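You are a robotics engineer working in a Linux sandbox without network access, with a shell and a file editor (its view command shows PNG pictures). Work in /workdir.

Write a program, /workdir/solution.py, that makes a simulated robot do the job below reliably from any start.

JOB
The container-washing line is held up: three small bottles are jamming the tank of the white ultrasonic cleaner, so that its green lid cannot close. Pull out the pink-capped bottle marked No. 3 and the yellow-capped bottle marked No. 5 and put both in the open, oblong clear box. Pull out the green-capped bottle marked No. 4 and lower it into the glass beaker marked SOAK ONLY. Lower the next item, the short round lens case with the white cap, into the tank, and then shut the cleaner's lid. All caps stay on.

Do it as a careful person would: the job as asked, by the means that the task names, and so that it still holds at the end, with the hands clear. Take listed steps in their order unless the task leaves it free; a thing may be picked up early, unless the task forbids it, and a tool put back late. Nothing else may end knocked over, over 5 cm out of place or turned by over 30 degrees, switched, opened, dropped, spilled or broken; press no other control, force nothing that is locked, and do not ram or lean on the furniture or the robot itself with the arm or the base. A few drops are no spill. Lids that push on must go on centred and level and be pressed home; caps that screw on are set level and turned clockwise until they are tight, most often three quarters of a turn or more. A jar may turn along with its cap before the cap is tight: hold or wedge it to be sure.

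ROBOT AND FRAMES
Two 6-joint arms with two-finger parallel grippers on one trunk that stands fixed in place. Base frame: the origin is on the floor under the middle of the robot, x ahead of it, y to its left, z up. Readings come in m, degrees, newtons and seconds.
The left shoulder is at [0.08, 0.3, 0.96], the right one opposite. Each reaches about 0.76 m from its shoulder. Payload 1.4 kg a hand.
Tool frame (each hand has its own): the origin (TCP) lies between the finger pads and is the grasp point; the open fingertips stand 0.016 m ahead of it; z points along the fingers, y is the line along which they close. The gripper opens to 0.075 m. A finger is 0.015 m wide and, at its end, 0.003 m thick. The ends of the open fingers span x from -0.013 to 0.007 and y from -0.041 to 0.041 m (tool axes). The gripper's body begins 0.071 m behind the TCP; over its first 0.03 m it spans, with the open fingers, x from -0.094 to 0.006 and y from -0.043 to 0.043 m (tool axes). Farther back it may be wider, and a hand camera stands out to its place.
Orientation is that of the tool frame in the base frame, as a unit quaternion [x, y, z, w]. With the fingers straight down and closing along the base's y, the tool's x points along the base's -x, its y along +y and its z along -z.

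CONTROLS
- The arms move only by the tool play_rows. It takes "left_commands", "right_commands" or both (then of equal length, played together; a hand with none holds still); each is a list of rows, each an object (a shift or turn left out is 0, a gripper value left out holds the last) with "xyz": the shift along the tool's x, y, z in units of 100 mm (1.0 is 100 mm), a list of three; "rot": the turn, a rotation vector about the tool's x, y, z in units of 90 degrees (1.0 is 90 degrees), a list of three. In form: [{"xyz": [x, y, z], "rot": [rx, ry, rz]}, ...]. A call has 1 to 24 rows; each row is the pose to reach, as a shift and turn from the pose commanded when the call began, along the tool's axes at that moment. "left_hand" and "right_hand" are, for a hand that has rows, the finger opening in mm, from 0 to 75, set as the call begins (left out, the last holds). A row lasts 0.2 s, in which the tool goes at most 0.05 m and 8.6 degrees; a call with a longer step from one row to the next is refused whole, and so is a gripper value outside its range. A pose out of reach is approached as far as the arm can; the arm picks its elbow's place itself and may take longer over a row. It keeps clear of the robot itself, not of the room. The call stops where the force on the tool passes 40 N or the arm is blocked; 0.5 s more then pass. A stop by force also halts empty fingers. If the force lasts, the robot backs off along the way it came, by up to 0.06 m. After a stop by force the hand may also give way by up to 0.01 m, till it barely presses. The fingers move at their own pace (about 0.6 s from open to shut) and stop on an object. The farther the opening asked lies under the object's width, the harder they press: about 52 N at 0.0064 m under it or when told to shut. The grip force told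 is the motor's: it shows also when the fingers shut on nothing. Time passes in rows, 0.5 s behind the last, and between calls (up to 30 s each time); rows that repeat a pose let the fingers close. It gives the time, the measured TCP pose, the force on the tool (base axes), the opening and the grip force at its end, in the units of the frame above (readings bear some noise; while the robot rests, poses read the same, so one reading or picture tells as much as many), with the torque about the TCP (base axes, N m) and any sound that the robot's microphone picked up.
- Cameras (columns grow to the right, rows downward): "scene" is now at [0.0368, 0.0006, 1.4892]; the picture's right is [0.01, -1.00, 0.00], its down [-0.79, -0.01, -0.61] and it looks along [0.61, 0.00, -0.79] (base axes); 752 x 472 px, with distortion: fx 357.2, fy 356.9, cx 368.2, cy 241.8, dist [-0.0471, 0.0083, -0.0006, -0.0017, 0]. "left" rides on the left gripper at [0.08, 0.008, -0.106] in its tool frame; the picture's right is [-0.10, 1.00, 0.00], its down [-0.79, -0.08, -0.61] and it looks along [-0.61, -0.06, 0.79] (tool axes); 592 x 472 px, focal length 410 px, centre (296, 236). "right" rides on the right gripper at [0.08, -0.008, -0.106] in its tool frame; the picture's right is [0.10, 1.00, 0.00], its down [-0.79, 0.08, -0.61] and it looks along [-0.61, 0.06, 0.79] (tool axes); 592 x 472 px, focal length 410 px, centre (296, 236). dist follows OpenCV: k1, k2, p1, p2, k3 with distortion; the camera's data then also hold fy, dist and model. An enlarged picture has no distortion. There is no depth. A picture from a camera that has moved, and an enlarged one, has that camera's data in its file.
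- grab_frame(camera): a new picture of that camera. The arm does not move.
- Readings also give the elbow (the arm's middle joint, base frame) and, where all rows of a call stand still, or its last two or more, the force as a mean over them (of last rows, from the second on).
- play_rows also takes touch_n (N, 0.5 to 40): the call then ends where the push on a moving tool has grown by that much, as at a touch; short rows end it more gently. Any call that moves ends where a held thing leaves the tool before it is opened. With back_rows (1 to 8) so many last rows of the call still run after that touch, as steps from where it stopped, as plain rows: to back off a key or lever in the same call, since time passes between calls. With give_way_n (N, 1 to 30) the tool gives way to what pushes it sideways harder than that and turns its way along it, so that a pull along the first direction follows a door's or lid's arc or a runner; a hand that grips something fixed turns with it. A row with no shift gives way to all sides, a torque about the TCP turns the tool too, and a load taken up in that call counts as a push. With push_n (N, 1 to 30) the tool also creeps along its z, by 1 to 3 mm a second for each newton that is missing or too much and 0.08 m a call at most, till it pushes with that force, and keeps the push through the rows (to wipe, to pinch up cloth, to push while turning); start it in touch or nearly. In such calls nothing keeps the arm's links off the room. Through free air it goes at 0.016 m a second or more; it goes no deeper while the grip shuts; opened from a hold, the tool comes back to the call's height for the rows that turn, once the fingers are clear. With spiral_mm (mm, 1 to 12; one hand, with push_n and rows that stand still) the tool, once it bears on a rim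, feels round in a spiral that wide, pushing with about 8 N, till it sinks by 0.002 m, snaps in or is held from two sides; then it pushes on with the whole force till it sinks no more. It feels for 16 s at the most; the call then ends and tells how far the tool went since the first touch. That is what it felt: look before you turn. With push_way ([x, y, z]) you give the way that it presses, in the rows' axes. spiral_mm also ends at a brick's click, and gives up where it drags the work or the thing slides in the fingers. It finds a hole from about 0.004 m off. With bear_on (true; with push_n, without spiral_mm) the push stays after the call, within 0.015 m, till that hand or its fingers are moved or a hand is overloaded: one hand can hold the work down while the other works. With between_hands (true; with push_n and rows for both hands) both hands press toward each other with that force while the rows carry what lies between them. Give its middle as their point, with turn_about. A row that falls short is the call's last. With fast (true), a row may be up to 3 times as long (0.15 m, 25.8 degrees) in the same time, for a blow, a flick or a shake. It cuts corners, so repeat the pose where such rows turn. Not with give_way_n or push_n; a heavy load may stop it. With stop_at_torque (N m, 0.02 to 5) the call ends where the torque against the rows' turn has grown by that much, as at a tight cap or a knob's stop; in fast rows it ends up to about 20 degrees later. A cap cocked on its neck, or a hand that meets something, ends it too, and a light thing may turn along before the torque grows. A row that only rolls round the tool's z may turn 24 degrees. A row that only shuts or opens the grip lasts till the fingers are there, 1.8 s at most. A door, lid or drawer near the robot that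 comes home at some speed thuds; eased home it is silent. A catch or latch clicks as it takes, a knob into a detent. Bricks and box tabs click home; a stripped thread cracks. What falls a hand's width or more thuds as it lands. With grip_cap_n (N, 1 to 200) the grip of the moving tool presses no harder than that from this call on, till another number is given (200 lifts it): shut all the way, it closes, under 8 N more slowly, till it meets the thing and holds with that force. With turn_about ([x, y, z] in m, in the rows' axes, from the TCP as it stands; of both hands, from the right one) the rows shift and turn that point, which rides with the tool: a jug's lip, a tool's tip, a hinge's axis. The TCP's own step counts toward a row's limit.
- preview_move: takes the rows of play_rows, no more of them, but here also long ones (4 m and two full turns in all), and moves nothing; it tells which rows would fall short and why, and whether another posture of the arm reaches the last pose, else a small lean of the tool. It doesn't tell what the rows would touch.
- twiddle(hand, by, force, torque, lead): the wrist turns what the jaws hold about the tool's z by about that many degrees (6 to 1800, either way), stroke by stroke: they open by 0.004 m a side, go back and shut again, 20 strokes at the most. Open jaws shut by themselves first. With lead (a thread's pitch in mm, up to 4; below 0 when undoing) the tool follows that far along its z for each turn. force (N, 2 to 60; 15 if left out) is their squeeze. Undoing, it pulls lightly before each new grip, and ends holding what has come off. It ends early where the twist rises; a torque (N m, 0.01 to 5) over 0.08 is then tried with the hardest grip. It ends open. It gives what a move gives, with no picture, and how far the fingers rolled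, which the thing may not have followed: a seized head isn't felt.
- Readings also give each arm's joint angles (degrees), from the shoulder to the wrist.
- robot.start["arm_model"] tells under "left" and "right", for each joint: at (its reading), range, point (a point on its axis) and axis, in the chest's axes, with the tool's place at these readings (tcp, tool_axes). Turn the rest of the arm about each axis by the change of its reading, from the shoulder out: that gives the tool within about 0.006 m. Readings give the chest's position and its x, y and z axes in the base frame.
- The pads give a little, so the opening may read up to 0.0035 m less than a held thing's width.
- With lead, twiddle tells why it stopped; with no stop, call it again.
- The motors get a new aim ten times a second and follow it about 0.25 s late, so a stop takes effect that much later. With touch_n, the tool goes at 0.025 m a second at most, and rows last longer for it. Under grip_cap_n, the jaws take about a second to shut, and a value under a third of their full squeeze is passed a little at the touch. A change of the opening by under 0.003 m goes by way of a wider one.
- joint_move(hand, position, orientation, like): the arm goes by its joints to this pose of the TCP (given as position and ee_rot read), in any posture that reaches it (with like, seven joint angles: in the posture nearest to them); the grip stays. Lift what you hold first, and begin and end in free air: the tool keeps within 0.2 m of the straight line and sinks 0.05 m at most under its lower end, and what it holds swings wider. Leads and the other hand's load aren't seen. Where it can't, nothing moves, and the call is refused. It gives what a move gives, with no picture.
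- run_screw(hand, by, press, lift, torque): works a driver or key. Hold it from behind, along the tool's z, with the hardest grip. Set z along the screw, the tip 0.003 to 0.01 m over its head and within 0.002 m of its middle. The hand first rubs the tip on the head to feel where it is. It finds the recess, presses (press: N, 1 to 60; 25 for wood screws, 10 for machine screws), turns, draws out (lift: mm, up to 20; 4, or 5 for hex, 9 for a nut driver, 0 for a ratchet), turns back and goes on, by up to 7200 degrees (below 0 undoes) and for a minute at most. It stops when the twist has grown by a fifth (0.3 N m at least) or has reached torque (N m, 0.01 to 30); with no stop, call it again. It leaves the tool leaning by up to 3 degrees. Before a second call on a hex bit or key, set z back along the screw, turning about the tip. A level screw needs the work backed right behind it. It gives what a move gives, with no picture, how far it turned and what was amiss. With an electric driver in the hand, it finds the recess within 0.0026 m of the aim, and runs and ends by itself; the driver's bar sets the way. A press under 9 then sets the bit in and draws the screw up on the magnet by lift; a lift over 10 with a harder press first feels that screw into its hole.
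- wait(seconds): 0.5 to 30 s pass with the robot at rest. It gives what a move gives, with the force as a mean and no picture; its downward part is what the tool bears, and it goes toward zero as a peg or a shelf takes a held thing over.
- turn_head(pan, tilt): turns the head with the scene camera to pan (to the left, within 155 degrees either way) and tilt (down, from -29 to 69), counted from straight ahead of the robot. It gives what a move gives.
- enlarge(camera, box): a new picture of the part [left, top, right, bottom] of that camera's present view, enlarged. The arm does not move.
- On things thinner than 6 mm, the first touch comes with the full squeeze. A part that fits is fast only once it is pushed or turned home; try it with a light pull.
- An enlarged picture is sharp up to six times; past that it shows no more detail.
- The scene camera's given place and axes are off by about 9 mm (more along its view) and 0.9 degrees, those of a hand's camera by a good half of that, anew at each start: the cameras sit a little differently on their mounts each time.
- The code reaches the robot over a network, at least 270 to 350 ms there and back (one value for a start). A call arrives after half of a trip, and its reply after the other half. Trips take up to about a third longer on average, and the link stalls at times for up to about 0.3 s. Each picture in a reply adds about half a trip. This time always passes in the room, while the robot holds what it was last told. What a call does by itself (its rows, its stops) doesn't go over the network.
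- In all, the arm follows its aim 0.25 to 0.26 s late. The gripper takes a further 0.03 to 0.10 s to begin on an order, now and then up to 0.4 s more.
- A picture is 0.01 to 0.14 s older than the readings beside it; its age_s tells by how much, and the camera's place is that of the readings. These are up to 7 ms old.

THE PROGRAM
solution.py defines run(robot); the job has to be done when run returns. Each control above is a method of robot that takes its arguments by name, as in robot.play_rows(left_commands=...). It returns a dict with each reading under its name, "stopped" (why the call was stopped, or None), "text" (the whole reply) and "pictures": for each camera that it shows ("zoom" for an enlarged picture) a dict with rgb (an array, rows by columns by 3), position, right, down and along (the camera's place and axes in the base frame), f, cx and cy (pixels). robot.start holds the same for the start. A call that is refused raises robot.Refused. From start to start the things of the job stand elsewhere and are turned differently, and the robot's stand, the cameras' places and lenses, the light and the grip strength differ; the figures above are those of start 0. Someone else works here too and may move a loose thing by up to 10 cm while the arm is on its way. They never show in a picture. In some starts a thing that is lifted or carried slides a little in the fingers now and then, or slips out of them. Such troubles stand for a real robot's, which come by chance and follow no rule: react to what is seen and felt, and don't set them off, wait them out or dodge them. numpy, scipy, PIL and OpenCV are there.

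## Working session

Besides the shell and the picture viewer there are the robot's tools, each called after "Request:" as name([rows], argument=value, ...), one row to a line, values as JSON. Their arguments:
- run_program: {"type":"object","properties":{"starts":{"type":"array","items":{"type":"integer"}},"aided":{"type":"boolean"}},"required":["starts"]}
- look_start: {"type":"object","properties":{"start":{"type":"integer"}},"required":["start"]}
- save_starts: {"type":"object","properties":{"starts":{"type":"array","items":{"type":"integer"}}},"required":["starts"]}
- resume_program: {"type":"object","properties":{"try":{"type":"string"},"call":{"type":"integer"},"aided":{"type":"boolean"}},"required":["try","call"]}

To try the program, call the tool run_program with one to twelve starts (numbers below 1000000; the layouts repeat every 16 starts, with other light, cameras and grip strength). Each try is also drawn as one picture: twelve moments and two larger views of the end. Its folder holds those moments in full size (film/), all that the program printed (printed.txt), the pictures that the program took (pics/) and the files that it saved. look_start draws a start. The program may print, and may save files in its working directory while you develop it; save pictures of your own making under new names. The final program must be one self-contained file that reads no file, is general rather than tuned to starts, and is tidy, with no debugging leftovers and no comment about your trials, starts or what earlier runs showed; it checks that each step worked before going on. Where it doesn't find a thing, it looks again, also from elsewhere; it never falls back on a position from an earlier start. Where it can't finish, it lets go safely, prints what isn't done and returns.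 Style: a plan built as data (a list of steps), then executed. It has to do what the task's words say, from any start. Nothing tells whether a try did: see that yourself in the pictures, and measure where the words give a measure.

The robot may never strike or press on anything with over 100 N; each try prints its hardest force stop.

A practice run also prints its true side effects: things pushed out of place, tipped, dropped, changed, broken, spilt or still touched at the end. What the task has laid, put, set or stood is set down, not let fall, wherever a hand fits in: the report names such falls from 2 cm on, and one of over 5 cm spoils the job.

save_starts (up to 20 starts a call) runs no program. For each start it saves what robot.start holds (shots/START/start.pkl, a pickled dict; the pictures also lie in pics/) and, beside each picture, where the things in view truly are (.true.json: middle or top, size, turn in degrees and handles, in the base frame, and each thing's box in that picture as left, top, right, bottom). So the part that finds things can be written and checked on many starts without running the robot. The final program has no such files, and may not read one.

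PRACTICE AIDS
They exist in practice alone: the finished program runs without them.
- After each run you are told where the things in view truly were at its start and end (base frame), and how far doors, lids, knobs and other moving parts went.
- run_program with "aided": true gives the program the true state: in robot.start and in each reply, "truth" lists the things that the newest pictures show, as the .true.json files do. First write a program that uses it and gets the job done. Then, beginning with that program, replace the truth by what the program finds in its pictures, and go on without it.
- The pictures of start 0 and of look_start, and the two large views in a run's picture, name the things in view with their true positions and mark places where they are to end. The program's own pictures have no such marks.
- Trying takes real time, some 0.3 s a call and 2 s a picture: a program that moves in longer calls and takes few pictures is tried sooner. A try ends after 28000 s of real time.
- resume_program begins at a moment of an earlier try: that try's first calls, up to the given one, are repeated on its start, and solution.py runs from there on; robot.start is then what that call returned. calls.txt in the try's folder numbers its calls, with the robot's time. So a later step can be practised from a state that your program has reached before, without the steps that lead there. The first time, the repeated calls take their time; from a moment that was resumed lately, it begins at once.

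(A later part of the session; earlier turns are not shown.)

```bash
cd /workdir; f() { awk -v n=$2 '/fault drop/{f=1} f&&n-->0' <(grep -vE "find (clear|beaker|lens|green|cleaner)" runs/021_start$1/trace.txt) | cut -c1-150; }; echo 163; f 163 14;  echo 168; f 168 34 | grep -v "0.27 "; echo 161; f 161 16| grep -v "0.27 "
```

```text
163
 125.3 PRINT fault drop yellow-capped bottle foot [0.03   0.005  0.1426]
 129.7 PRINT Trouble (put the yellow-capped bottle No. 5 in the clear box): the arm was stopped: (made up) the held thing left
 136.3   go left [0.635 0.08  1.058] yaw -71 pitch 73 err [-1.4 -1.   6.9] w 0.0077 call 78
 149.7   go left [0.27 0.42 1.  ] yaw 25 pitch 25 err [-1.2 -0.  -1.6] w 0.0077 call 81
 150.7 find pink-capped bottle True v46 q0.96 [0.6033 0.2813 0.804 ] err [12.0, 1.0, 0.0] tilt 0/0  0.1s
 150.7 find yellow-capped bottle True v47 q0.69 [0.6549 0.0246 0.8707] err [-13.0, -8.0, 5.0] tilt 51/37  0.3s
 150.7 find yellow-capped bottle True v50 q0.80 [0.6581 0.0244 0.8711] err [-11.0, -8.0, 4.0] tilt 51/39  0.3s
 150.7   grasp yellow-capped bottle ('left', 1.26, 0.0815, 0.006) table 4 1.2s
 166.7   go left [0.568 0.076 1.045] yaw -24 pitch 52 err [ 3.6 -0.5 -2. ] w 0.0077 call 97
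 166.7   correct left v54 q0.85 [-0.  -2.8 -3.8] [ 2.6  1.7 -1.1] off [ 6.  8. -7.] [2.8 2.2 1.7]
 172.9   go left [0.518 0.047 0.964] yaw -10 pitch 72 err [-2.7 -0.6 -7. ] w 0.0077 call 99
 172.9 PRINT Trouble (put the yellow-capped bottle No. 5 in the clear box): the yellow-capped bottle is not where it was seen
 180.2   go left [0.478 0.055 1.   ] yaw -10 pitch 71 err [-0.5  0.3 -1.4] w 0.0159 call 103
 187.0   go left [0.27 0.42 1.  ] yaw 25 pitch 25 err [ 0.2 -0.9 -0.6] w 0.0159 call 105
168
 125.3 PRINT fault drop yellow-capped bottle foot [ 0.0061 -0.0034  0.1342]
 130.0 PRINT Trouble (put the yellow-capped bottle No. 5 in the clear box): the arm was stopped: (made up) the held thing left
 137.1   go left [ 0.617 -0.032  1.064] yaw -57 pitch 73 err [-1.2 -0.9  4. ] w 0.008 call 74
 149.3 find pink-capped bottle True v46 q0.95 [0.5376 0.1958 0.804 ] err [-4.0, -4.0, 0.0] tilt 0/0  0.1s
 149.3 find yellow-capped bottle True v47 q0.67 [ 0.6415 -0.0722  0.8718] err [-11.0, -5.0, 0.0] tilt 38/42  0.3s
 149.3 find yellow-capped bottle True v50 q0.69 [ 0.6412 -0.0722  0.8719] err [-11.0, -5.0, 0.0] tilt 38/43  0.3s
 149.3   grasp yellow-capped bottle ('right', 6.0, 0.0815, 0.006) table 4 2.9s
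 168.4   go right [ 0.553 -0.101  1.045] yaw 22 pitch 52 err [2.1 0.6 1. ] w 0.0752 call 92
 168.4   correct right v54 q0.84 [ -8.6 -10.1  -9.1] [-1.5  2.3 -0.8] off [ -9. -10.  -9.] [1.  2.7 0.1]
 175.7   go right [ 0.625 -0.165  0.983] yaw 15 pitch 58 err [-0.7 -1.5 -4.1] w 0.0752 call 94
 175.7   correct right v55 q0.86 [ 2.   5.9 -1.3] [ 0.6  0.3 -1.8] off [ -7.  -4. -10.] [1.7 1.7 1.5]
 180.8   go right [ 0.655 -0.136  0.956] yaw 15 pitch 58 err [-1.1  0.8  1.4] w 0.0367 call 97
 180.8   correct right v56 q0.78 [ 0.7 -3.4  0. ] [-0.1  0.1 -0.3] off [ -6.  -8. -10.] [2.  1.6 1.7]
 184.5   go right [ 0.679 -0.112  0.935] yaw 15 pitch 58 err [-2.1 -2.6  8.9] w 0.037 call 99
 186.0   go right [ 0.662 -0.128  0.945] yaw 15 pitch 58 err [-0.5  1.  -5.5] w 0.0372 call 100
 188.5   go right [ 0.681 -0.111  0.929] yaw 15 pitch 58 err [ 2.4 -2.9 14. ] w 0.037 call 101
 190.2   go right [ 0.66  -0.128  0.94 ] yaw 15 pitch 58 err [ 0.8 -0.3 -1.2] w 0.0371 call 102
 192.5   go right [ 0.678 -0.11   0.924] yaw 15 pitch 58 err [-0.5 -4.9 16.4] w 0.037 call 103
 194.2   go right [ 0.661 -0.126  0.937] yaw 15 pitch 58 err [ 1.4 -0.2  0.2] w 0.0368 call 104
 196.5   go right [ 0.679 -0.108  0.921] yaw 15 pitch 58 err [-0.4 -5.9 18.5] w 0.0371 call 105
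 198.4   go right [ 0.661 -0.125  0.934] yaw 15 pitch 58 err [0.5 0.7 2.3] w 0.0371 call 106
 200.9   go right [ 0.68  -0.107  0.918] yaw 15 pitch 58 err [-4.  -0.4 10.1] w 0.037 call 107
 202.7   go right [ 0.664 -0.128  0.938] yaw 15 pitch 58 err [ 1.  -0.6 -5.1] w 0.0369 call 108
 205.1   go right [ 0.682 -0.11   0.922] yaw 15 pitch 58 err [-5.4  3.3  7.4] w 0.0371 call 109
 206.7   go right [ 0.665 -0.131  0.941] yaw 15 pitch 58 err [ 1.1 -0.5 -6.3] w 0.0371 call 110
 206.7 PRINT Trouble (put the yellow-capped bottle No. 5 in the clear box): the right hand stays 8 mm from its goal
 211.8   go right [ 0.642 -0.155  0.986] yaw 15 pitch 58 err [ 1.3 -0.9 -5.3] w 0.0453 call 112
 220.6 TRUE MOVE ultrasonic cleaner [0.652, -0.06, 0.859] -> [0.656, -0.064, 0.859] -90.0 -85.0 0
 220.6 find pink-capped bottle True v62 q0.95 [0.5376 0.1957 0.804 ] err [-4.0, -4.0, 0.0] tilt 0/0  0.1s
 220.6 find yellow-capped bottle True v63 q0.66 [ 0.6641 -0.0714  0.8722] err [-11.0, -6.0, 2.0] tilt 44/45  0.3s
 220.6 find yellow-capped bottle True v66 q0.66 [ 0.664  -0.0714  0.8722] err [-11.0, -6.0, 2.0] tilt 44/45  0.3s
 220.6   grasp yellow-capped bottle ('right', 5.56, 0.0775, 0.006) table 5 3.0s
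161
  71.8 PRINT fault drop pink-capped bottle foot [0.0035 0.0478 0.1492]
  77.3 PRINT Trouble (put the pink-capped bottle No. 3 in the clear box): the arm was stopped: (made up) the held thing left
  85.0   go left [0.584 0.132 1.079] yaw -72 pitch 59 err [-0.5  2.   0. ] w 0.0078 call 47
  99.1 find pink-capped bottle True v29 q0.66 [0.5995 0.0871 0.8714] err [-6.0, 6.0, 2.0] tilt 41/40  0.3s
  99.1 find yellow-capped bottle True v30 q0.87 [0.5944 0.0433 0.862 ] err [-5.0, 4.0, 0.0] tilt 2/0  0.1s
  99.1 find pink-capped bottle True v33 q0.66 [0.5992 0.0871 0.8715] err [-6.0, 6.0, 2.0] tilt 41/41  0.3s
  99.1   grasp pink-capped bottle ('left', 6.52, 0.0815, 0.006) table 9 0.9s
 115.8   go left [0.511 0.086 1.045] yaw -25 pitch 52 err [ 2.2 -0.8 -3.3] w 0.0078 call 66
 115.8   correct left v37 q0.85 [-1.9  1.   0.6] [-0.1 -0.8  0.2] off [-5.  7.  1.] [-0.2 -0.5  1.4]
 120.1   go left [0.575 0.081 1.   ] yaw -23 pitch 46 err [-2.7  0.8 -6.6] w 0.0078 call 68
 120.1   correct left v38 q0.78 [-0.4 -2.8 -1.8] [-0.1 -0.1 -0.2] off [-5.  5. -1.] [-0.  -0.6  1.5]
 125.7   go left [0.606 0.064 0.965] yaw -23 pitch 46 err [ 1.7 -1.7  2.5] w 0.0528 call 71
 125.7   correct left v39 q0.81 [0.6 1.8 0.4] [-0.2  0.1 -0.1] off [-4.  6. -1.] [ 0.1 -0.6  1.4]
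 129.2   go left [0.632 0.05  0.937] yaw -23 pitch 46 err [-0.6 -0.2 -1.3] w 0.0528 call 73
 134.6   go left [0.633 0.05  1.014] yaw -24 pitch 46 err [-1.7 -1.3 -5.4] w 0.0267 call 75
```

```bash
cd /workdir && ls && ls src dev runs | head -100 && wc -l src/*.py && cat dev/build.sh
```

```text
dev
old
pics
runs
shots
solution.py
src
start0
dev:
base.py
build.sh
bundle.py
data.py
debug.py
e1.py
e2.py
e3.py
e4.py
e5.py
e6.py
e7.py
ed.py
fallen.py
faults.py
kin.py
layouts.pkl
lib.py
mont.py
motion.py
plan.py
rel.py
show.py
summ.py

runs:
002_start0
003_start0
004_start0
004_start2
005_start2
005_start21
006_start1
006_start3
006_start4
006_start5
006_start6
006_start7
007_start100
007_start101
007_start102
007_start103
007_start96
007_start97
007_start98
007_start99
008_start104
009_start105
009_start106
009_start107
009_start108
009_start109
009_start110
009_start111
009_start112
010_start113
010_start114
010_start115
010_start116
010_start117
010_start118
010_start119
010_start120
010_start121
010_start122
011_start128
011_start141
012_start129
012_start130
012_start131
012_start132
013_start17218
013_start250005
013_start333334
013_start4001
013_start481207
013_start52003
013_start560008
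013_start640009
013_start731210
013_start845211
013_start990012
013_start99124
014_start17218
014_start52003
014_start560008
014_start640009
014_start99124
015_start17218
015_start99124
016_start17218
016_start250005
017_start144
017_start146
017_start147
017_start151
017_start155
017_start157
018_start144
  108 src/p1_geometry.py
  206 src/p2_vision.py
  178 src/p3_things.py
  271 src/p4_arm.py
  231 src/p5_scene.py
  484 src/p6_job.py
 1478 total
#!/bin/sh
cd /workdir; cat src/p[0-9]*.py > solution.py
[ "$1" = final ] || cat dev/debug.py >> solution.py
[ "$1" = faults ] && { echo "$2" >> solution.py; cat dev/faults.py >> solution.py; }
python3 -c "import solution"; wc -l solution.py
```

```bash
cd /workdir && cat src/p1*.py src/p2*.py
```

```text
"""Clears three bottles out of an ultrasonic cleaner, loads a lens case and shuts the lid.

The head's camera finds the things by fitting their outlines to its pictures. The arms are soft and
their readings are off, so each hand's camera tells where that hand really is before it takes hold.
The plan at the end of the file lists the steps; each is tried till its own check passes.
"""
import itertools
from collections import namedtuple

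import cv2
import numpy as np
from scipy.spatial.transform import Rotation

UP = np.array([0.0, 0.0, 1.0])


class Trouble(Exception):
    """A step did not work out; the text says what was seen or felt."""


# ---------------------------------------------------------------- geometry

def rotation(vector):
    return Rotation.from_rotvec(vector).as_matrix()


def rotation_vector(matrix):
    return Rotation.from_matrix(matrix).as_rotvec()


def length(vectors):
    return np.linalg.norm(vectors, axis=-1)


def dot(first, second):
    return np.sum(first * second, axis=-1)


def unit(vectors):
    return vectors / length(vectors)[..., None]


def heading(yaw):
    return np.array([np.cos(yaw), np.sin(yaw), 0.0])


def aim(yaw, pitch):
    """Tool axes that close level; pitch 0 has the fingers down, a right angle has them level."""
    along = np.sin(pitch) * heading(yaw) - np.cos(pitch) * UP
    closing = heading(yaw + np.pi / 2)
    return np.column_stack([np.cross(closing, along), closing, along])


def turn_onto(start, goal):
    """The shortest turn that takes one direction to another."""
    axis = np.cross(start, goal)
    return rotation(axis * np.arctan2(length(axis), start @ goal) / max(length(axis), 1e-9))


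def turns_about(axis):
    """Turns all the way round an axis."""
    return rotation(np.outer(np.radians(np.arange(0, 360, 8)), axis))


def carried(points, position, axes):
    """Where points of a frame lie when it has a pose, or each of many poses."""
    return points @ np.swapaxes(axes, -1, -2) + position[..., None, :]


def placed(points, position, yaw=0.0):
    return points @ rotation(yaw * UP).T + position


def oval(half_x, half_y, height, power=2.0, count=48):
    """A level ring of points: an ellipse, or a squarer outline with a higher power."""
    angles = np.linspace(0, 2 * np.pi, count, endpoint=False)
    x, y = np.cos(angles), np.sin(angles)
    reach = (np.abs(x) ** power + np.abs(y) ** power) ** (-1 / power)
    return np.column_stack([half_x * reach * x, half_y * reach * y, np.full(count, height)])


def rounded(half_x, half_y, corner, height):
    """A level ring of points round a rectangle with rounded corners."""
    angles = np.linspace(0, 2 * np.pi, 40, endpoint=False) + np.pi / 40
    x, y = np.cos(angles), np.sin(angles)
    return np.column_stack([np.sign(x) * (half_x - corner) + corner * x,
                            np.sign(y) * (half_y - corner) + corner * y, np.full(40, height)])


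def lathe(*profile):
    """The points of a round body, given as pairs of radius and height."""
    return np.vstack([oval(radius, radius, height, count=32) for radius, height in profile])


def block(xs, ys, zs):
    return np.array(list(itertools.product(xs, ys, zs)))


def between(start, goal, share):
    """The pose that lies a share of the way from one pose to another."""
    return (start[0] + share * (goal[0] - start[0]),
            start[1] @ rotation(share * rotation_vector(start[1].T @ goal[1])))


def distance(start, goal):
    """How far apart two poses are, with a turn counted as a shift at arm's length."""
    return max(length(goal[0] - start[0]), 0.45 * length(rotation_vector(start[1].T @ goal[1])))


# ---------------------------------------------------------------- vision

# Colours as log(red / green) and log(blue / green), counted from the picture's white.
COLOURS = {"pink": (0.53, 0.24), "yellow": (0.2, -1.33), "green": (-0.64, -0.5),
           "teal": (-0.27, 0.0), "red": (1.1, -0.12)}
FAINT = 0.015  # the relative step in brightness that counts as half an edge

Fit = namedtuple("Fit", "values quality")
Outline = namedtuple("Outline", "mix normals kinds")


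def best(fits):
    return max(fits, key=lambda fit: fit.quality, default=Fit(None, 0.0))


class View:
    """A picture and the camera that took it, with the search for modelled outlines in it.

    A shape is a function from a few values to a list of convex parts, front to back. Each part
    is its points and the kind of its edge: a colour, "dark" (darker than what is round it),
    "line" (a thin dark line), "plain" (any contrast) or None (it only hides what is behind).
    """

    def __init__(self, picture, position, axes, screens=()):
        self.position, self.axes = position, axes
        self.focal = picture["f"]
        self.centre = np.array([picture["cx"], picture["cy"]]) - 0.5
        self.rgb = cv2.GaussianBlur(picture["rgb"].astype(np.float32), (0, 0), 0.8) + 4
        self.grey = self.rgb.mean(axis=2)
        self.size = np.array(self.grey.shape[::-1])
        chroma = np.log(self.rgb[..., ::2] / self.rgb[..., 1:2])
        self.chroma = chroma - np.median(chroma[self.grey >= np.percentile(self.grey, 75)], axis=0)
        self.masks = {}
        self.hidden = np.zeros(self.grey.shape, np.uint8)
        for points in screens:
            self.cover(self.hidden, points)

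    def project(self, points):
        local = (points - self.position) @ self.axes
        return self.centre + self.focal * local[..., :2] / np.maximum(local[..., 2:], 0.01)

    def ray(self, pixel):
        return self.axes @ np.append((pixel - self.centre) / self.focal, 1.0)

    def shadow(self, points, height):
        """The outline that a convex body hides on a level."""
        cast = self.position + (points - self.position) * (height - self.position[2]) / (points - self.position)[:, 2:]
        return cast[cv2.convexHull(cast[:, :2].astype(np.float32), returnPoints=False).ravel()]

    def on_level(self, pixel, height):
        ray = self.ray(pixel)
        return self.position + ray * (height - self.position[2]) / ray[2]

    @staticmethod
    def sample(image, pixels):
        return cv2.remap(image, pixels.astype(np.float32), None, cv2.INTER_LINEAR,
                         borderMode=cv2.BORDER_REPLICATE)

    def cover(self, image, points):
        corners = cv2.convexHull(np.clip(self.project(points), -4000, 4000).astype(np.int32))
        cv2.fillConvexPoly(image, corners, 1)
        cv2.polylines(image, [corners], True, 1, 5)

    def mask(self, colour):
        if colour not in self.masks:
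            a, b = np.array(COLOURS[colour]) / np.dot(COLOURS[colour], COLOURS[colour])
            along, across = self.chroma @ [a, b], self.chroma @ [-b, a]
            width = 0.6 if colour == "teal" else 0.3
            self.masks[colour] = ((along > 0.55) & (np.abs(across) < width * along)
                                  & (self.grey > 12)).astype(np.float32)
        return self.masks[colour]

    def blobs(self, colour, least):
        """The middle and area of each patch of a colour with at least so many pixels."""
        mask = cv2.morphologyEx(self.mask(colour).astype(np.uint8), cv2.MORPH_OPEN, np.ones((3, 3)))
        _, _, stats, middles = cv2.connectedComponentsWithStats(mask)
        return [(middle, area) for middle, area in zip(middles[1:], stats[1:, 4]) if area >= least]

    def outline(self, parts):
        """Samples the visible outline of the parts, each sample as a mix of two of their points."""
        total = sum(len(points) for points, _ in parts)
        hidden = self.hidden.copy()
        mixes, normals, kinds, first = [np.zeros((0, total))], [np.zeros((0, 2))], [], 0
        for points, kind in parts:
            pixels = self.project(points)
            hull = cv2.convexHull(pixels.astype(np.float32), returnPoints=False).ravel()
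            if kind:
                sides = pixels[np.roll(hull, -1)] - pixels[hull]
                ends = np.cumsum(length(sides))
                stations = np.linspace(0, ends[-1], int(min(ends[-1] / 2.5, 200)), endpoint=False)
                side = np.searchsorted(ends, stations, side="right")
                rest = (ends[side] - stations) / length(sides[side])
                mix = np.zeros((len(side), total))
                mix[np.arange(len(side)), first + hull[side]] = rest
                mix[np.arange(len(side)), first + np.roll(hull, -1)[side]] = 1 - rest
                at = np.round(mix[:, first:first + len(points)] @ pixels).astype(int)
                seen = np.all((at > 3) & (at < self.size - 4), axis=1)
                seen[seen] = hidden[at[seen, 1], at[seen, 0]] == 0
                mixes.append(mix[seen])
                normals.append(unit(sides[side][seen]) @ [[0, -1], [1, 0]])
                kinds += [kind] * int(seen.sum())
            self.cover(hidden, points)
            first += len(points)
        return Outline(np.vstack(mixes), np.vstack(normals), np.array(kinds))

    def edge_strength(self, kind, across):
        """How much an edge of a kind shows at each pixel of lines that cross it outward."""
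        def shifted(profile, by):
            return np.roll(profile, -by, axis=1)

        rgb = self.sample(self.rgb, across)
        rgb = rgb / rgb.mean(axis=(1, 2), keepdims=True)
        step = shifted(rgb, 1) - shifted(rgb, -1)
        if kind == "dark":
            return step.mean(axis=2)
        if kind == "plain":
            return np.abs(step.mean(axis=2))
        if kind == "line":
            grey = rgb.mean(axis=2)
            return np.minimum(shifted(grey, 4), shifted(grey, -4)) - grey - 0.08
        mask = self.sample(self.mask(kind), across)
        return length(step) * (shifted(mask, -3) - shifted(mask, 3))

    def edges(self, pixels, outline, reach):
        """For each outline sample, how far out the nearest fitting edge lies and how clear it is."""
        offsets = np.arange(-reach - 5, reach + 6)
        across = pixels[:, None] + offsets[:, None] * outline.normals[:, None]
        strength = np.zeros(across.shape[:2])
        for kind in set(outline.kinds):
            strength[outline.kinds == kind] = self.edge_strength(kind, across[outline.kinds == kind])
        strength = np.maximum(strength, 0)
        before, here, after = strength[:, 4:-6], strength[:, 5:-5], strength[:, 6:-4]
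        offsets, across = offsets[5:-5], across[:, 5:-5]
        tangents = (outline.normals @ [[0, 1], [-1, 0]])[:, None]
        askew = np.log(self.sample(self.grey, across + tangents) / self.sample(self.grey, across - tangents))
        clear = here ** 2 / (here ** 2 + FAINT ** 2 + 6 * askew ** 2) * ((here >= before) & (here >= after))
        merit = clear * here ** 0.25 * np.exp(-0.5 * (offsets / reach) ** 2)
        peak = np.arange(len(pixels)), merit.argmax(axis=1)
        fine = 0.5 * (after - before)[peak] / np.maximum((2 * here - before - after)[peak], 1e-6)
        return offsets[peak[1]] + np.clip(fine, -0.5, 0.5), clear[peak]

    def fit(self, shape, guess, spread, reaches=(8, 5, 3, 2)):
        """Adjusts a shape's values, known to within spread, till its outline lies on edges."""
        def pixels_at(values):
            return outline.mix @ self.project(np.vstack([points for points, _ in shape(values)]))

        guess, spread = np.array(guess, float), np.array(spread, float)
        values, quality = guess, 0.0
        for reach in reaches:
            outline = self.outline(shape(values))
            if len(outline.kinds) < 12:
                return Fit(guess, 0.0)
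            pixels = pixels_at(values)
            shift, clear = self.edges(pixels, outline, reach)
            slopes = np.column_stack([((pixels_at(values + 0.01 * change) - pixels) * outline.normals).sum(axis=1)
                                      for change in np.diag(spread)]) / 0.01
            step = np.zeros(len(values))
            for tolerance in np.geomspace(reach, max(0.7, reach / 5), 6):
                weighted = slopes.T * 0.3 * clear / (1 + ((shift - slopes @ step) / tolerance) ** 2) ** 2
                step = np.linalg.solve(weighted @ slopes + np.eye(len(values)),
                                       weighted @ shift + (guess - values) / spread)
            values = values + step * spread
            quality = float(np.mean(clear * (np.abs(shift - slopes @ step) < 1.3)))
        return Fit(values, quality)

    def register(self, shape, guess, spread, pivot, sway, reaches):
        """Like fit, but the camera may be off as well: by a shift and a turn about a pivot.

        The first six values of the result are that shift and turn; sway is how large they may be.
        """
        def swayed(values):
            turn = rotation(values[3:6])
            return [((points - pivot - values[:3]) @ turn + pivot, kind) for points, kind in shape(values[6:])]

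        return self.fit(swayed, guess, np.append(sway, spread), reaches)

    def matches(self, rings, middle, half):
        """Places for some rings of points on one level, within half of a middle, the likeliest first: x, y and which ring."""
        cell, radius = 0.001, max(length(ring[:, :2]).max() for ring in rings)
        xs, ys = (np.arange(m - h - radius, m + h + radius, cell) for m, h in zip(middle, half))
        grid = np.dstack([*np.meshgrid(xs, ys), np.full((len(ys), len(xs)), rings[0][0, 2])])
        flat = np.log(self.sample(self.grey, self.project(grid)))
        dx, dy = cv2.Sobel(flat, -1, 1, 0) / 4, cv2.Sobel(flat, -1, 0, 1) / 4
        power = dx * dx + dy * dy + FAINT ** 2
        fields = [cv2.GaussianBlur(field / power, (0, 0), 1.0) for field in (dx * dx - dy * dy, 2 * dx * dy)]
        margin, scores = int(radius / cell) + 1, []
        for ring in rings:
            corners = ring[:, :2] / cell + margin
            stencil = np.zeros((2, 2 * margin + 1, 2 * margin + 1), np.float32)
            for start, end in zip(corners, np.roll(corners, -1, axis=0)):
                double = 2 * np.arctan2(*(end - start)[::-1])
                for layer, value in zip(stencil, (-np.cos(double), -np.sin(double))):
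                    cv2.line(layer, np.round(start).astype(int), np.round(end).astype(int), float(value))
            scores.append(sum(cv2.filter2D(field, -1, layer) for field, layer in zip(fields, stencil)))
        scores = np.array(scores)[:, margin:-margin, margin:-margin]
        top = scores.max(axis=0)
        for _ in range(60):
            row, column = np.unravel_index(top.argmax(), top.shape)
            yield xs[column + margin], ys[row + margin], scores[:, row, column].argmax()
            cv2.circle(top, (int(column), int(row)), 5, -1e9, -1)

    def places(self, ring, yaws, middle, half):
        """The likeliest places (x, y, yaw) of a level ring of points."""
        matches = self.matches([placed(ring, 0, yaw) for yaw in yaws], middle, half)
        return [(x, y, yaws[which]) for x, y, which in itertools.islice(matches, 6)]
```

```bash
cd /workdir && cat src/p3*.py src/p4*.py
```

```text
# ---------------------------------------------------------------- the things of the job

TABLE = 0.80  # the height of the sideboard's top

# A place to hold an item: its height on the axis, the width there, how far ahead of the TCP it is
# held, and how much worse it is than the firmest one.
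Grip = namedtuple("Grip", "height width ahead cost")


class Thing:
    """A rigid thing: how it looks, the room it takes, and where it was last seen.

    The room it takes is a prism round a core rectangle. Its position is the middle of its foot.
    """

    def __init__(self, name, parts, radius, height, core=(0.0, 0.0)):
        self.name, self.parts, self.radius, self.height, self.core = name, parts, radius, height, core
        self.position, self.axes = None, np.eye(3)

    @property
    def yaw(self):
        return np.arctan2(self.axes[1, 0], self.axes[0, 0])

    def stand(self, x, y, yaw, level=TABLE):
        self.position, self.axes = np.array([x, y, level]), rotation(yaw * UP)

    def look(self, position, axes):
        return [(carried(points, position, axes), kind) for points, kind in self.parts]

    def standing(self, values, level=TABLE):
        return self.look(np.array([values[0], values[1], level]), rotation(values[2] * UP))

    def around(self, points):
        """How far points lie beside the core, and how far above the foot."""
        local = (points - self.position) @ self.axes
        return length(np.maximum(np.abs(local[..., :2]) - self.core, 0)), local[..., 2]

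    def gap(self, points):
        beside, above = self.around(points)
        return np.maximum(beside - self.radius, np.maximum(above - self.height, -above))


class Item(Thing):
    """A small round thing to be carried. Its first part is its cap; tilts are those that it may fall to."""

    def __init__(self, name, parts, radius, height, grips, tilts, colour=None):
        super().__init__(name, parts, radius, height)
        self.grips, self.tilts, self.colour = grips, np.radians(tilts), colour
        self.cap_middle = (parts[0][0][:, 2].min() + height) / 2
        self.points = np.vstack([points for points, _ in parts])
        self.misses = []  # the poses of the tool in which taking it has failed

    @property
    def upright(self):
        return self.axes[2, 2] > 0.97

    @property
    def middle(self):
        return self.point(self.height / 2)

    def point(self, height):
        return self.position + height * self.axes[:, 2]

    def resting(self, values, level):
        """Its position and axes on a level, from the x and y of its cap, its heading and its tilt."""
        axes = rotation(values[2] * UP) @ rotation([0, values[3], 0])
        return np.append(values[:2] - self.cap_middle * axes[:2, 2], level - (self.points @ axes[2]).min()), axes


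class Vessel(Thing):
    """An open thing; hollow is its inner radius round the core. Its first part is the rim."""

    def __init__(self, name, parts, radius, height, hollow, floor, core=(0.0, 0.0)):
        super().__init__(name, parts, radius, height, core)
        self.hollow, self.floor = hollow, floor

    def gap(self, points):
        beside, above = self.around(points)
        return np.maximum(super().gap(points), np.minimum(self.hollow - beside, above - self.floor))

    def holds(self, point):
        beside, above = self.around(point)
        return beside < self.hollow and above < self.height

    def spots(self):
        """Places on the floor for an item to stand."""
        if self.core[0] == self.core[1]:
            places = np.vstack([np.zeros(3), oval(0.007, 0.007, 0, count=12)])
        else:
            places = np.outer(np.linspace(-0.032, 0.032, 9), np.eye(3)[np.argmax(self.core)])
        return carried(places + self.floor * UP, self.position, self.axes)

    def postures(self, item):
        """Where an item's axis may point when it is set down, and at what cost; a squat one stands on either end."""
        return [(UP, 0.0), (-UP, 0.0)] if item.height < 3 * item.radius else [(UP, 0.0)]


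class Table(Vessel):
    """The free places on the sideboard, where an item can be put down to be taken anew."""

    def __init__(self, places):
        super().__init__("sideboard", [], 0.0, 0.02, hollow=0.0, floor=0.0)
        self.places, self.position = places, places.mean(axis=0)

    def spots(self):
        return self.places

    def postures(self, item):
        return [*super().postures(item), (heading(np.pi / 2), 1.0), (heading(-np.pi / 2), 1.0)]


class Cleaner(Vessel):
    """The ultrasonic cleaner, its x pointing to its back, with a lid that turns about a hinge there."""

    HINGE = np.array([0.068, 0.0, 0.122])
    OPENING = oval(0.0479, 0.0815, 0.1176, 4.6)
    PANEL = block([-0.0718, -0.0708], [-0.0608, 0.0608], [0.0323, 0.0765])
    LID = np.vstack([oval(0.0632, 0.1076, -0.0021, 4.6), oval(0.0616, 0.106, 0.0039, 4.6)]) - [0.0678, 0, 0]
    TAB = block([-0.1464, -0.125], [-0.0218, 0.0218], [0.0002, 0.0027])
    TAB_WIDTH = 0.0436

    def __init__(self):
        super().__init__("cleaner", [], 0.054, 0.118, hollow=0.03, floor=0.062, core=(0.018, 0.0515))
        self.lid = np.pi / 2

    def on_lid(self, points, angle):
        return points @ rotation([0, angle, 0]).T + self.HINGE

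    def look(self, position, axes, lid=None):
        angle = self.lid if lid is None else lid
        parts = [(self.on_lid(self.LID, angle), "teal"), (self.on_lid(self.TAB, angle), "teal"),
                 (self.OPENING, "dark"), (self.PANEL, "teal")]
        return [(carried(points, position, axes), kind) for points, kind in parts]

    def with_lid(self, values):
        return self.look(np.array([values[0], values[1], TABLE]), rotation(values[2] * UP), values[3])

    def near_walls(self, viewpoint):
        """The walls that hide some of the tank from a viewpoint."""
        x, y, _ = (viewpoint - self.position) @ self.axes
        walls = [block(np.sign(x) * np.array([0.048, 0.07]), [-0.1, 0.1], [0, self.height])] * int(abs(x) > 0.07)
        walls += [block([-0.07, 0.07], np.sign(y) * np.array([0.082, 0.1]), [0, self.height])] * int(abs(y) > 0.1)
        return [(carried(wall, self.position, self.axes), None) for wall in walls]

    def pinch_point(self, angle):
        return self.axes @ self.on_lid(np.array([-0.141, 0.0, 0.0015]), angle) + self.position

    def gap(self, points):
        local = ((points - self.position) @ self.axes - self.HINGE) @ rotation([0, self.lid, 0])
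        to_lid = (np.abs(local - [-0.073, 0, 0]) - [0.073, 0.108, 0.004]).max(axis=-1)
        return np.minimum(super().gap(points), to_lid)


def bottle(colour):
    cap = lathe((0.0127, 0.0621), (0.0127, 0.0835), (0.0117, 0.0845))
    body = lathe((0.0145, 0.0), (0.017, 0.003), (0.017, 0.051), (0.015, 0.056), (0.011, 0.06))
    grips = [Grip(0.076, 0.0254, 0.0, 0.0), Grip(0.0775, 0.0254, 0.006, 0.1), Grip(0.0815, 0.0254, 0.006, 0.25),
             Grip(0.035, 0.034, 0.004, 0.6)]
    return Item(f"{colour}-capped bottle", [(cap, colour), (body, "plain")], 0.017, 0.0845, grips, [30, 60, 90], colour)


def lens_case():
    cap = lathe((0.0187, 0.027), (0.0187, 0.038), (0.0177, 0.039))
    body = lathe((0.0152, 0.0), (0.0162, 0.002), (0.0162, 0.027))
    grips = [Grip(0.034, 0.0368, 0.0, 0.0), Grip(0.033, 0.0368, 0.005, 0.15), Grip(0.008, 0.0324, 0.003, 0.4)]
    return Item("lens case", [(cap, "plain"), (body, "plain")], 0.019, 0.039, grips, [85, 180])


def clear_box():
    rim = rounded(0.0811, 0.0453, 0.0263, 0.0605)
    body = np.vstack([rounded(0.0747, 0.0387, 0.02, 0.058), rounded(0.0707, 0.0352, 0.0184, 0.002)])
    return Vessel("clear box", [(rim, "plain"), (body, "dark")], 0.027, 0.061, 0.017, 0.004, core=(0.055, 0.019))


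def beaker():
    return Vessel("beaker", [(oval(0.0347, 0.0347, 0.094), "line")], 0.037, 0.095, 0.0325, 0.004)


# ---------------------------------------------------------------- the robot

FAST, SLOW = 0.028, 0.008  # the longest step of a row
FULL_STRETCH = 0.507  # from shoulder to wrist, with the elbow still a little bent
SLACK = np.radians([0.2, 0.87, 0.7, 0.55, 0.12, 0.0])  # how far friction keeps each joint behind its aim
SAG = np.radians([0.0, 0.0, 0.35, -0.2, 0.0, 0.0])  # a first guess of how far each joint hangs off its aim
LEVER = np.array([0.55, 0.55, 0.42, 0.24, 0.2, 1.0])  # how far the tool goes for a radian of each joint

# A finger's corners in the tool frame, y counted from its pad: the tip, then the root.
FINGER_TIP = np.array([[0.007, 0, 0.016], [0.007, 0.0022, 0.016], [-0.0053, 0, 0.016], [-0.0053, 0.0022, 0.016],
                       [0.007, 0.007, -0.011], [0.007, 0, -0.011], [-0.0264, 0, -0.011]])
FINGER_ROOT = np.vstack([FINGER_TIP[4:], [[0.007, 0.024, -0.052], [0.007, 0, -0.07], [-0.06, 0, -0.055]]])
PALM = block([-0.094, -0.044, 0.006], [-0.045, 0, 0.045], [-0.071, -0.1, -0.15])
STALK = block([0.02, 0.04, 0.06, 0.078, 0.1], [-0.02, 0.02], [-0.104, -0.132])


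def fingers(part, opening):
    return [(part + [0, opening / 2, 0]) * [1, side, 1] for side in (-1, 1)]


def hand_points(opening):
    """Points all over the hand, in the tool frame."""
    edges = [np.linspace(start, end, 6) for start, end in
             ((FINGER_TIP[0], FINGER_ROOT[4]), (FINGER_TIP[1], FINGER_TIP[4]),
              (FINGER_TIP[4], FINGER_ROOT[3]), (FINGER_TIP[2], FINGER_ROOT[5]))]
    return np.vstack([*fingers(np.vstack(edges), opening), PALM, STALK])


class Link:
    """The robot, with its latest readings."""

    def __init__(self, robot):
        self.robot, self.readings = robot, dict(robot.start)

    def call(self, control, **arguments):
        try:
            reply = getattr(self.robot, control)(**arguments)
        except self.robot.Refused as refusal:
            raise Trouble(f"{control} was refused: {refusal}") from refusal
        self.readings.update(reply)
        return reply


def camera_of(picture):
    return np.array(picture["position"]), np.column_stack([picture["right"], picture["down"], picture["along"]])


class Chain:
    """An arm's kinematics."""

    def __init__(self, model, chest):
        self.joints = [index for index, (low, high) in enumerate(model["range"]) if high > low]
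        self.rest = np.radians(model["at"])[self.joints]
        self.limits = np.radians(model["range"])[self.joints].T
        self.points = np.array(model["point"])[self.joints] + chest
        self.axes = unit(np.array(model["axis"])[self.joints])
        self.tool = np.array(model["tcp"]) + chest, Rotation.from_matrix(np.transpose(model["tool_axes"])).as_matrix()

    def forward(self, angles):
        """The tool's position and axes, and a point on each joint's axis with that axis."""
        turn, shift, points, axes = np.eye(3), np.zeros(3), [], []
        for point, axis, step in zip(self.points, self.axes, rotation(self.axes * (angles - self.rest)[:, None])):
            points.append(turn @ point + shift)
            axes.append(turn @ axis)
            turn, shift = turn @ step, turn @ (point - step @ point) + shift
        return turn @ self.tool[0] + shift, turn @ self.tool[1], np.array(points), np.array(axes)

    def solve(self, position, axes, angles):
        """The joint angles for a pose, near the given ones, or None."""
        for _ in range(50):
            now, now_axes, points, joint_axes = self.forward(angles)
            error = np.append(position - now, 0.3 * rotation_vector(axes @ now_axes.T))
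            if length(error) < 1e-4:
                return angles
            slopes = np.vstack([np.cross(joint_axes, now - points).T, 0.3 * joint_axes.T])
            step = slopes.T @ np.linalg.solve(slopes @ slopes.T + 1e-5 * np.eye(6), error)
            angles = np.clip(angles + step * min(1, 0.4 / np.abs(step).max()), *self.limits)
        return None

    def outward(self, position):
        return unit((position - self.points[0]) * [1, 1, 0])

    def posture(self, position, axes):
        """For poses: how far the wrist is from the shoulder, and how far it bends, turns aside and rolls."""
        wrist = position + axes @ [-0.0444, 0, -0.166]
        outward = self.outward(wrist)
        lateral = np.cross(UP, outward)
        aside = dot(axes[..., 2], lateral)
        along = unit(axes[..., 2] - aside[..., None] * lateral)
        normal = np.cross(lateral, along)
        span = wrist - 0.074 * along - np.append(self.points[0, :2], self.points[1, 2]) - 0.02 * outward
        forearm = np.arcsin(unit(span)[..., 2]) - np.arccos(np.minimum(length(span) / 0.516, 1))
        bend = forearm - np.arctan2(along[..., 2], dot(along, outward)) - np.radians(13)
        roll = np.arctan2(dot(axes[..., 1], normal), dot(axes[..., 0], normal))
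        return length(span), bend, np.arcsin(np.clip(aside, -1, 1)), roll


class Arm:
    """An arm with its gripper and camera.

    Its poses are in the frame of the scene: offset and twist, learnt from the hand's pictures,
    lead from the motors' readings to where the tool really is.
    """

    def __init__(self, link, side):
        self.link, self.side = link, side
        self.chain = Chain(link.readings["arm_model"][side], np.array(link.readings["chest position"]))
        self.offset, self.twist, self.sighted = np.zeros(3), np.eye(3), False
        self.aimed, self.sag = self.angles(), SAG.copy()
        self.mount = None  # the camera's position and axes in the tool frame
        self.load = None  # the held item
        self.hold = None  # its position and axes in the tool frame
        self.grip = None  # where it is held

    @property
    def width(self):
        return self.link.readings[f"{self.side}_width"]

    def reading(self):
        return (np.array(self.link.readings[f"{self.side}_position"]),
                Rotation.from_quat(self.link.readings[f"{self.side}_ee_rot"]).as_matrix())

    def angles(self):
        rough = np.radians(self.link.readings[f"{self.side}_joint angles"])[self.chain.joints]
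        exact = self.chain.solve(*self.reading(), rough)
        return rough if exact is None else exact

    def pose(self):
        position, axes = self.reading()
        return position + self.offset, axes @ self.twist

    def as_read(self, position, axes):
        return position - self.offset, axes @ self.twist.T

    def bearing(self, position):
        outward = self.chain.outward(position)
        return np.arctan2(outward[1], outward[0])

    def stretch(self, position, axes):
        return self.chain.posture(*self.as_read(position, axes))[0]

    def strain(self, position, axes):
        """How awkward poses are for the wrist; endless where the arm cannot take them."""
        stretch, bend, aside, roll = self.chain.posture(*self.as_read(position, axes))
        possible = ((0.15 < stretch) & (stretch < FULL_STRETCH - 0.003)
                    & (np.abs(bend) < 1.4) & (np.abs(aside) < 1.2) & (np.abs(roll) < 1.92))
        return np.where(possible, 0.08 * (aside ** 2 + roll ** 2), np.inf)

    def within_reach(self, position, axes):
        """These axes, with the fingers raised as far as it takes to reach the position."""
        across = np.cross(self.chain.outward(position), UP)
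        for raised in np.radians(np.arange(0, 60, 0.25)):
            stretch, bend, _, _ = self.chain.posture(*self.as_read(position, rotation(raised * across) @ axes))
            if stretch < FULL_STRETCH and bend < 1.47:
                return rotation(raised * across) @ axes
        raise Trouble(f"the {self.side} arm does not reach {np.round(position, 2)}")

    def points(self):
        """Points all over the hand and what it holds, in the tool frame."""
        hand = hand_points(self.width)
        return hand if self.load is None else np.vstack([hand, carried(self.load.points, *self.hold)])

    def joint_path(self, way, pace):
        """Joint angles for each row of a way through poses, easing in and out."""
        poses = [self.pose(), *way]
        marks = np.cumsum([0] + [distance(*pair) + 1e-9 for pair in itertools.pairwise(poses)])
        count = int(np.ceil(marks[-1] / pace * np.pi / 2))
        path = [self.angles()]
        for mark in marks[-1] * (1 - np.cos(np.pi * np.arange(1, count + 1) / count)) / 2:
            leg = min(np.searchsorted(marks, mark), len(way)) - 1
            position, axes = between(poses[leg], poses[leg + 1], (mark - marks[leg]) / (marks[leg + 1] - marks[leg]))
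            path.append(self.chain.solve(*self.as_read(position, self.within_reach(position, axes)), path[-1]))
            if path[-1] is None:
                raise Trouble(f"the {self.side} arm cannot take the pose at {np.round(position, 2)}")
        return path

    def go(self, position, axes, pace=SLOW, via=()):
        """Moves to a pose by way of others; each joint is aimed ahead by the slack that friction gives it."""
        path = self.joint_path([*via, (position, axes)], pace)
        at, sense, aims = path[0], np.zeros(6), [self.aimed]
        for angles in path[1:]:
            moving = np.abs(angles - at) * LEVER > 0.0006
            sense, at = np.where(moving, np.sign(angles - at), sense), np.where(moving, angles, at)
            ahead = np.where(moving, angles + sense * SLACK - self.sag, aims[-1])
            step = distance(self.chain.forward(aims[-1]), self.chain.forward(ahead))
            aims += list(np.linspace(aims[-1], ahead, int(step / 0.045) + 2)[1:])
        aims.append(aims[-1])
        for first in range(1, len(aims), 24):
            self.play(aims[first:first + 24])
        swung = np.abs(path[-1] - path[max(0, len(path) - 8)]) > np.radians(0.5)
        if length(self.pose()[0] - position) < 0.012:
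            self.sag += 0.25 * swung * (self.angles() - self.aimed + sense * SLACK - self.sag)

    def play(self, aims):
        start, start_axes = self.chain.forward(self.aimed)[:2]
        rows = [{"xyz": (10 * (position - start) @ start_axes).tolist(),
                 "rot": (rotation_vector(start_axes.T @ axes) / (np.pi / 2)).tolist()}
                for position, axes, _, _ in map(self.chain.forward, aims)]
        stopped = self.link.call("play_rows", **{f"{self.side}_commands": rows})["stopped"]
        self.aimed = self.angles() if stopped else aims[-1]
        if stopped:
            raise Trouble(f"the {self.side} arm was stopped: {stopped}")
        if self.load and not self.is_holding():
            raise Trouble(f"the {self.load.name} has slipped out")

    def home_in(self, position, axes, within, back, via=()):
        """Moves till the tool is about that near to a pose; short corrections overshoot, so it takes new runs from a way back."""
        goal = position
        for allowed in within * np.linspace(1, 2, 6):
            self.go(goal, axes, via=via)
            error = position - self.pose()[0]
            if length(error) < allowed:
                return
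            if length(error) > 0.015:
                break
            goal, via = goal + 0.6 * error, ()
            self.go(goal + 0.03 * back, axes, 2 * SLOW)
        raise Trouble(f"the {self.side} hand stays {1000 * length(error):.0f} mm from its goal")

    def settle_aim(self):
        """After a stop it is not known where the motors aim, so they are told in absolute terms."""
        position, axes = self.chain.forward(self.aimed)[:2]
        self.link.call("joint_move", hand=self.side, position=position.tolist(),
                       orientation=Rotation.from_matrix(axes).as_quat().tolist(),
                       like=self.link.readings[f"{self.side}_joint angles"])

    def is_holding(self):
        return self.width > 0.015

    def set_fingers(self, opening, force=200):
        self.link.call("play_rows", grip_cap_n=force, **{f"{self.side}_commands": [{"xyz": [0, 0, 0]}] * 6,
                                                         f"{self.side}_hand": round(1000 * opening, 1)})

    def calibrate(self, picture):
        """Finds how the camera sits on the hand from where the fingertips show; True if they do."""
        (position, axes), (camera, camera_axes) = self.reading(), camera_of(picture)
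        view = View(picture, (camera - position) @ axes, axes.T @ camera_axes)
        tips = [(points, "dark") for points in fingers(FINGER_TIP, self.width)]
        fit = best(view.register(lambda _: tips, [0, side, 0, 0, 0, 0], [], np.zeros(3), [0.01] * 3 + [0.007] * 3,
                                 (30, 20, 12, 6, 3, 2)) for side in (-0.006, 0, 0.006))
        turn = rotation(fit.values[3:])
        self.mount = turn @ view.position + fit.values[:3], turn @ view.axes
        return fit.quality > 0.45

    def picture(self):
        return self.link.call("grab_frame", camera=self.side)["pictures"][self.side]

    def view(self):
        picture = self.picture()
        position, axes = self.pose()
        screens = [*fingers(FINGER_TIP, self.width), *fingers(FINGER_ROOT, self.width), PALM[PALM[:, 2] > -0.11]]
        return View(picture, position + axes @ self.mount[0], axes @ self.mount[1],
                    [carried(points, position, axes) for points in screens])

    def correct(self, change):
        """Takes over that the tool lies elsewhere than believed, by a shift and a turn about its point."""
        axes = self.pose()[1]
        self.offset = self.offset + change[:3]
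        self.twist = self.twist @ axes.T @ rotation(change[3:6]) @ axes

    def take_up(self, item, grip, item_axes):
        """Takes down how the item is held, once the fingers have brought it to these axes."""
        position, axes = self.pose()
        foot = item.point(grip.height) - grip.height * item_axes[:, 2]
        self.load, self.grip, self.hold = item, grip, ((foot - position) @ axes, axes.T @ item_axes)

    def load_pose(self):
        position, axes = self.pose()
        return position + axes @ self.hold[0], axes @ self.hold[1]
```

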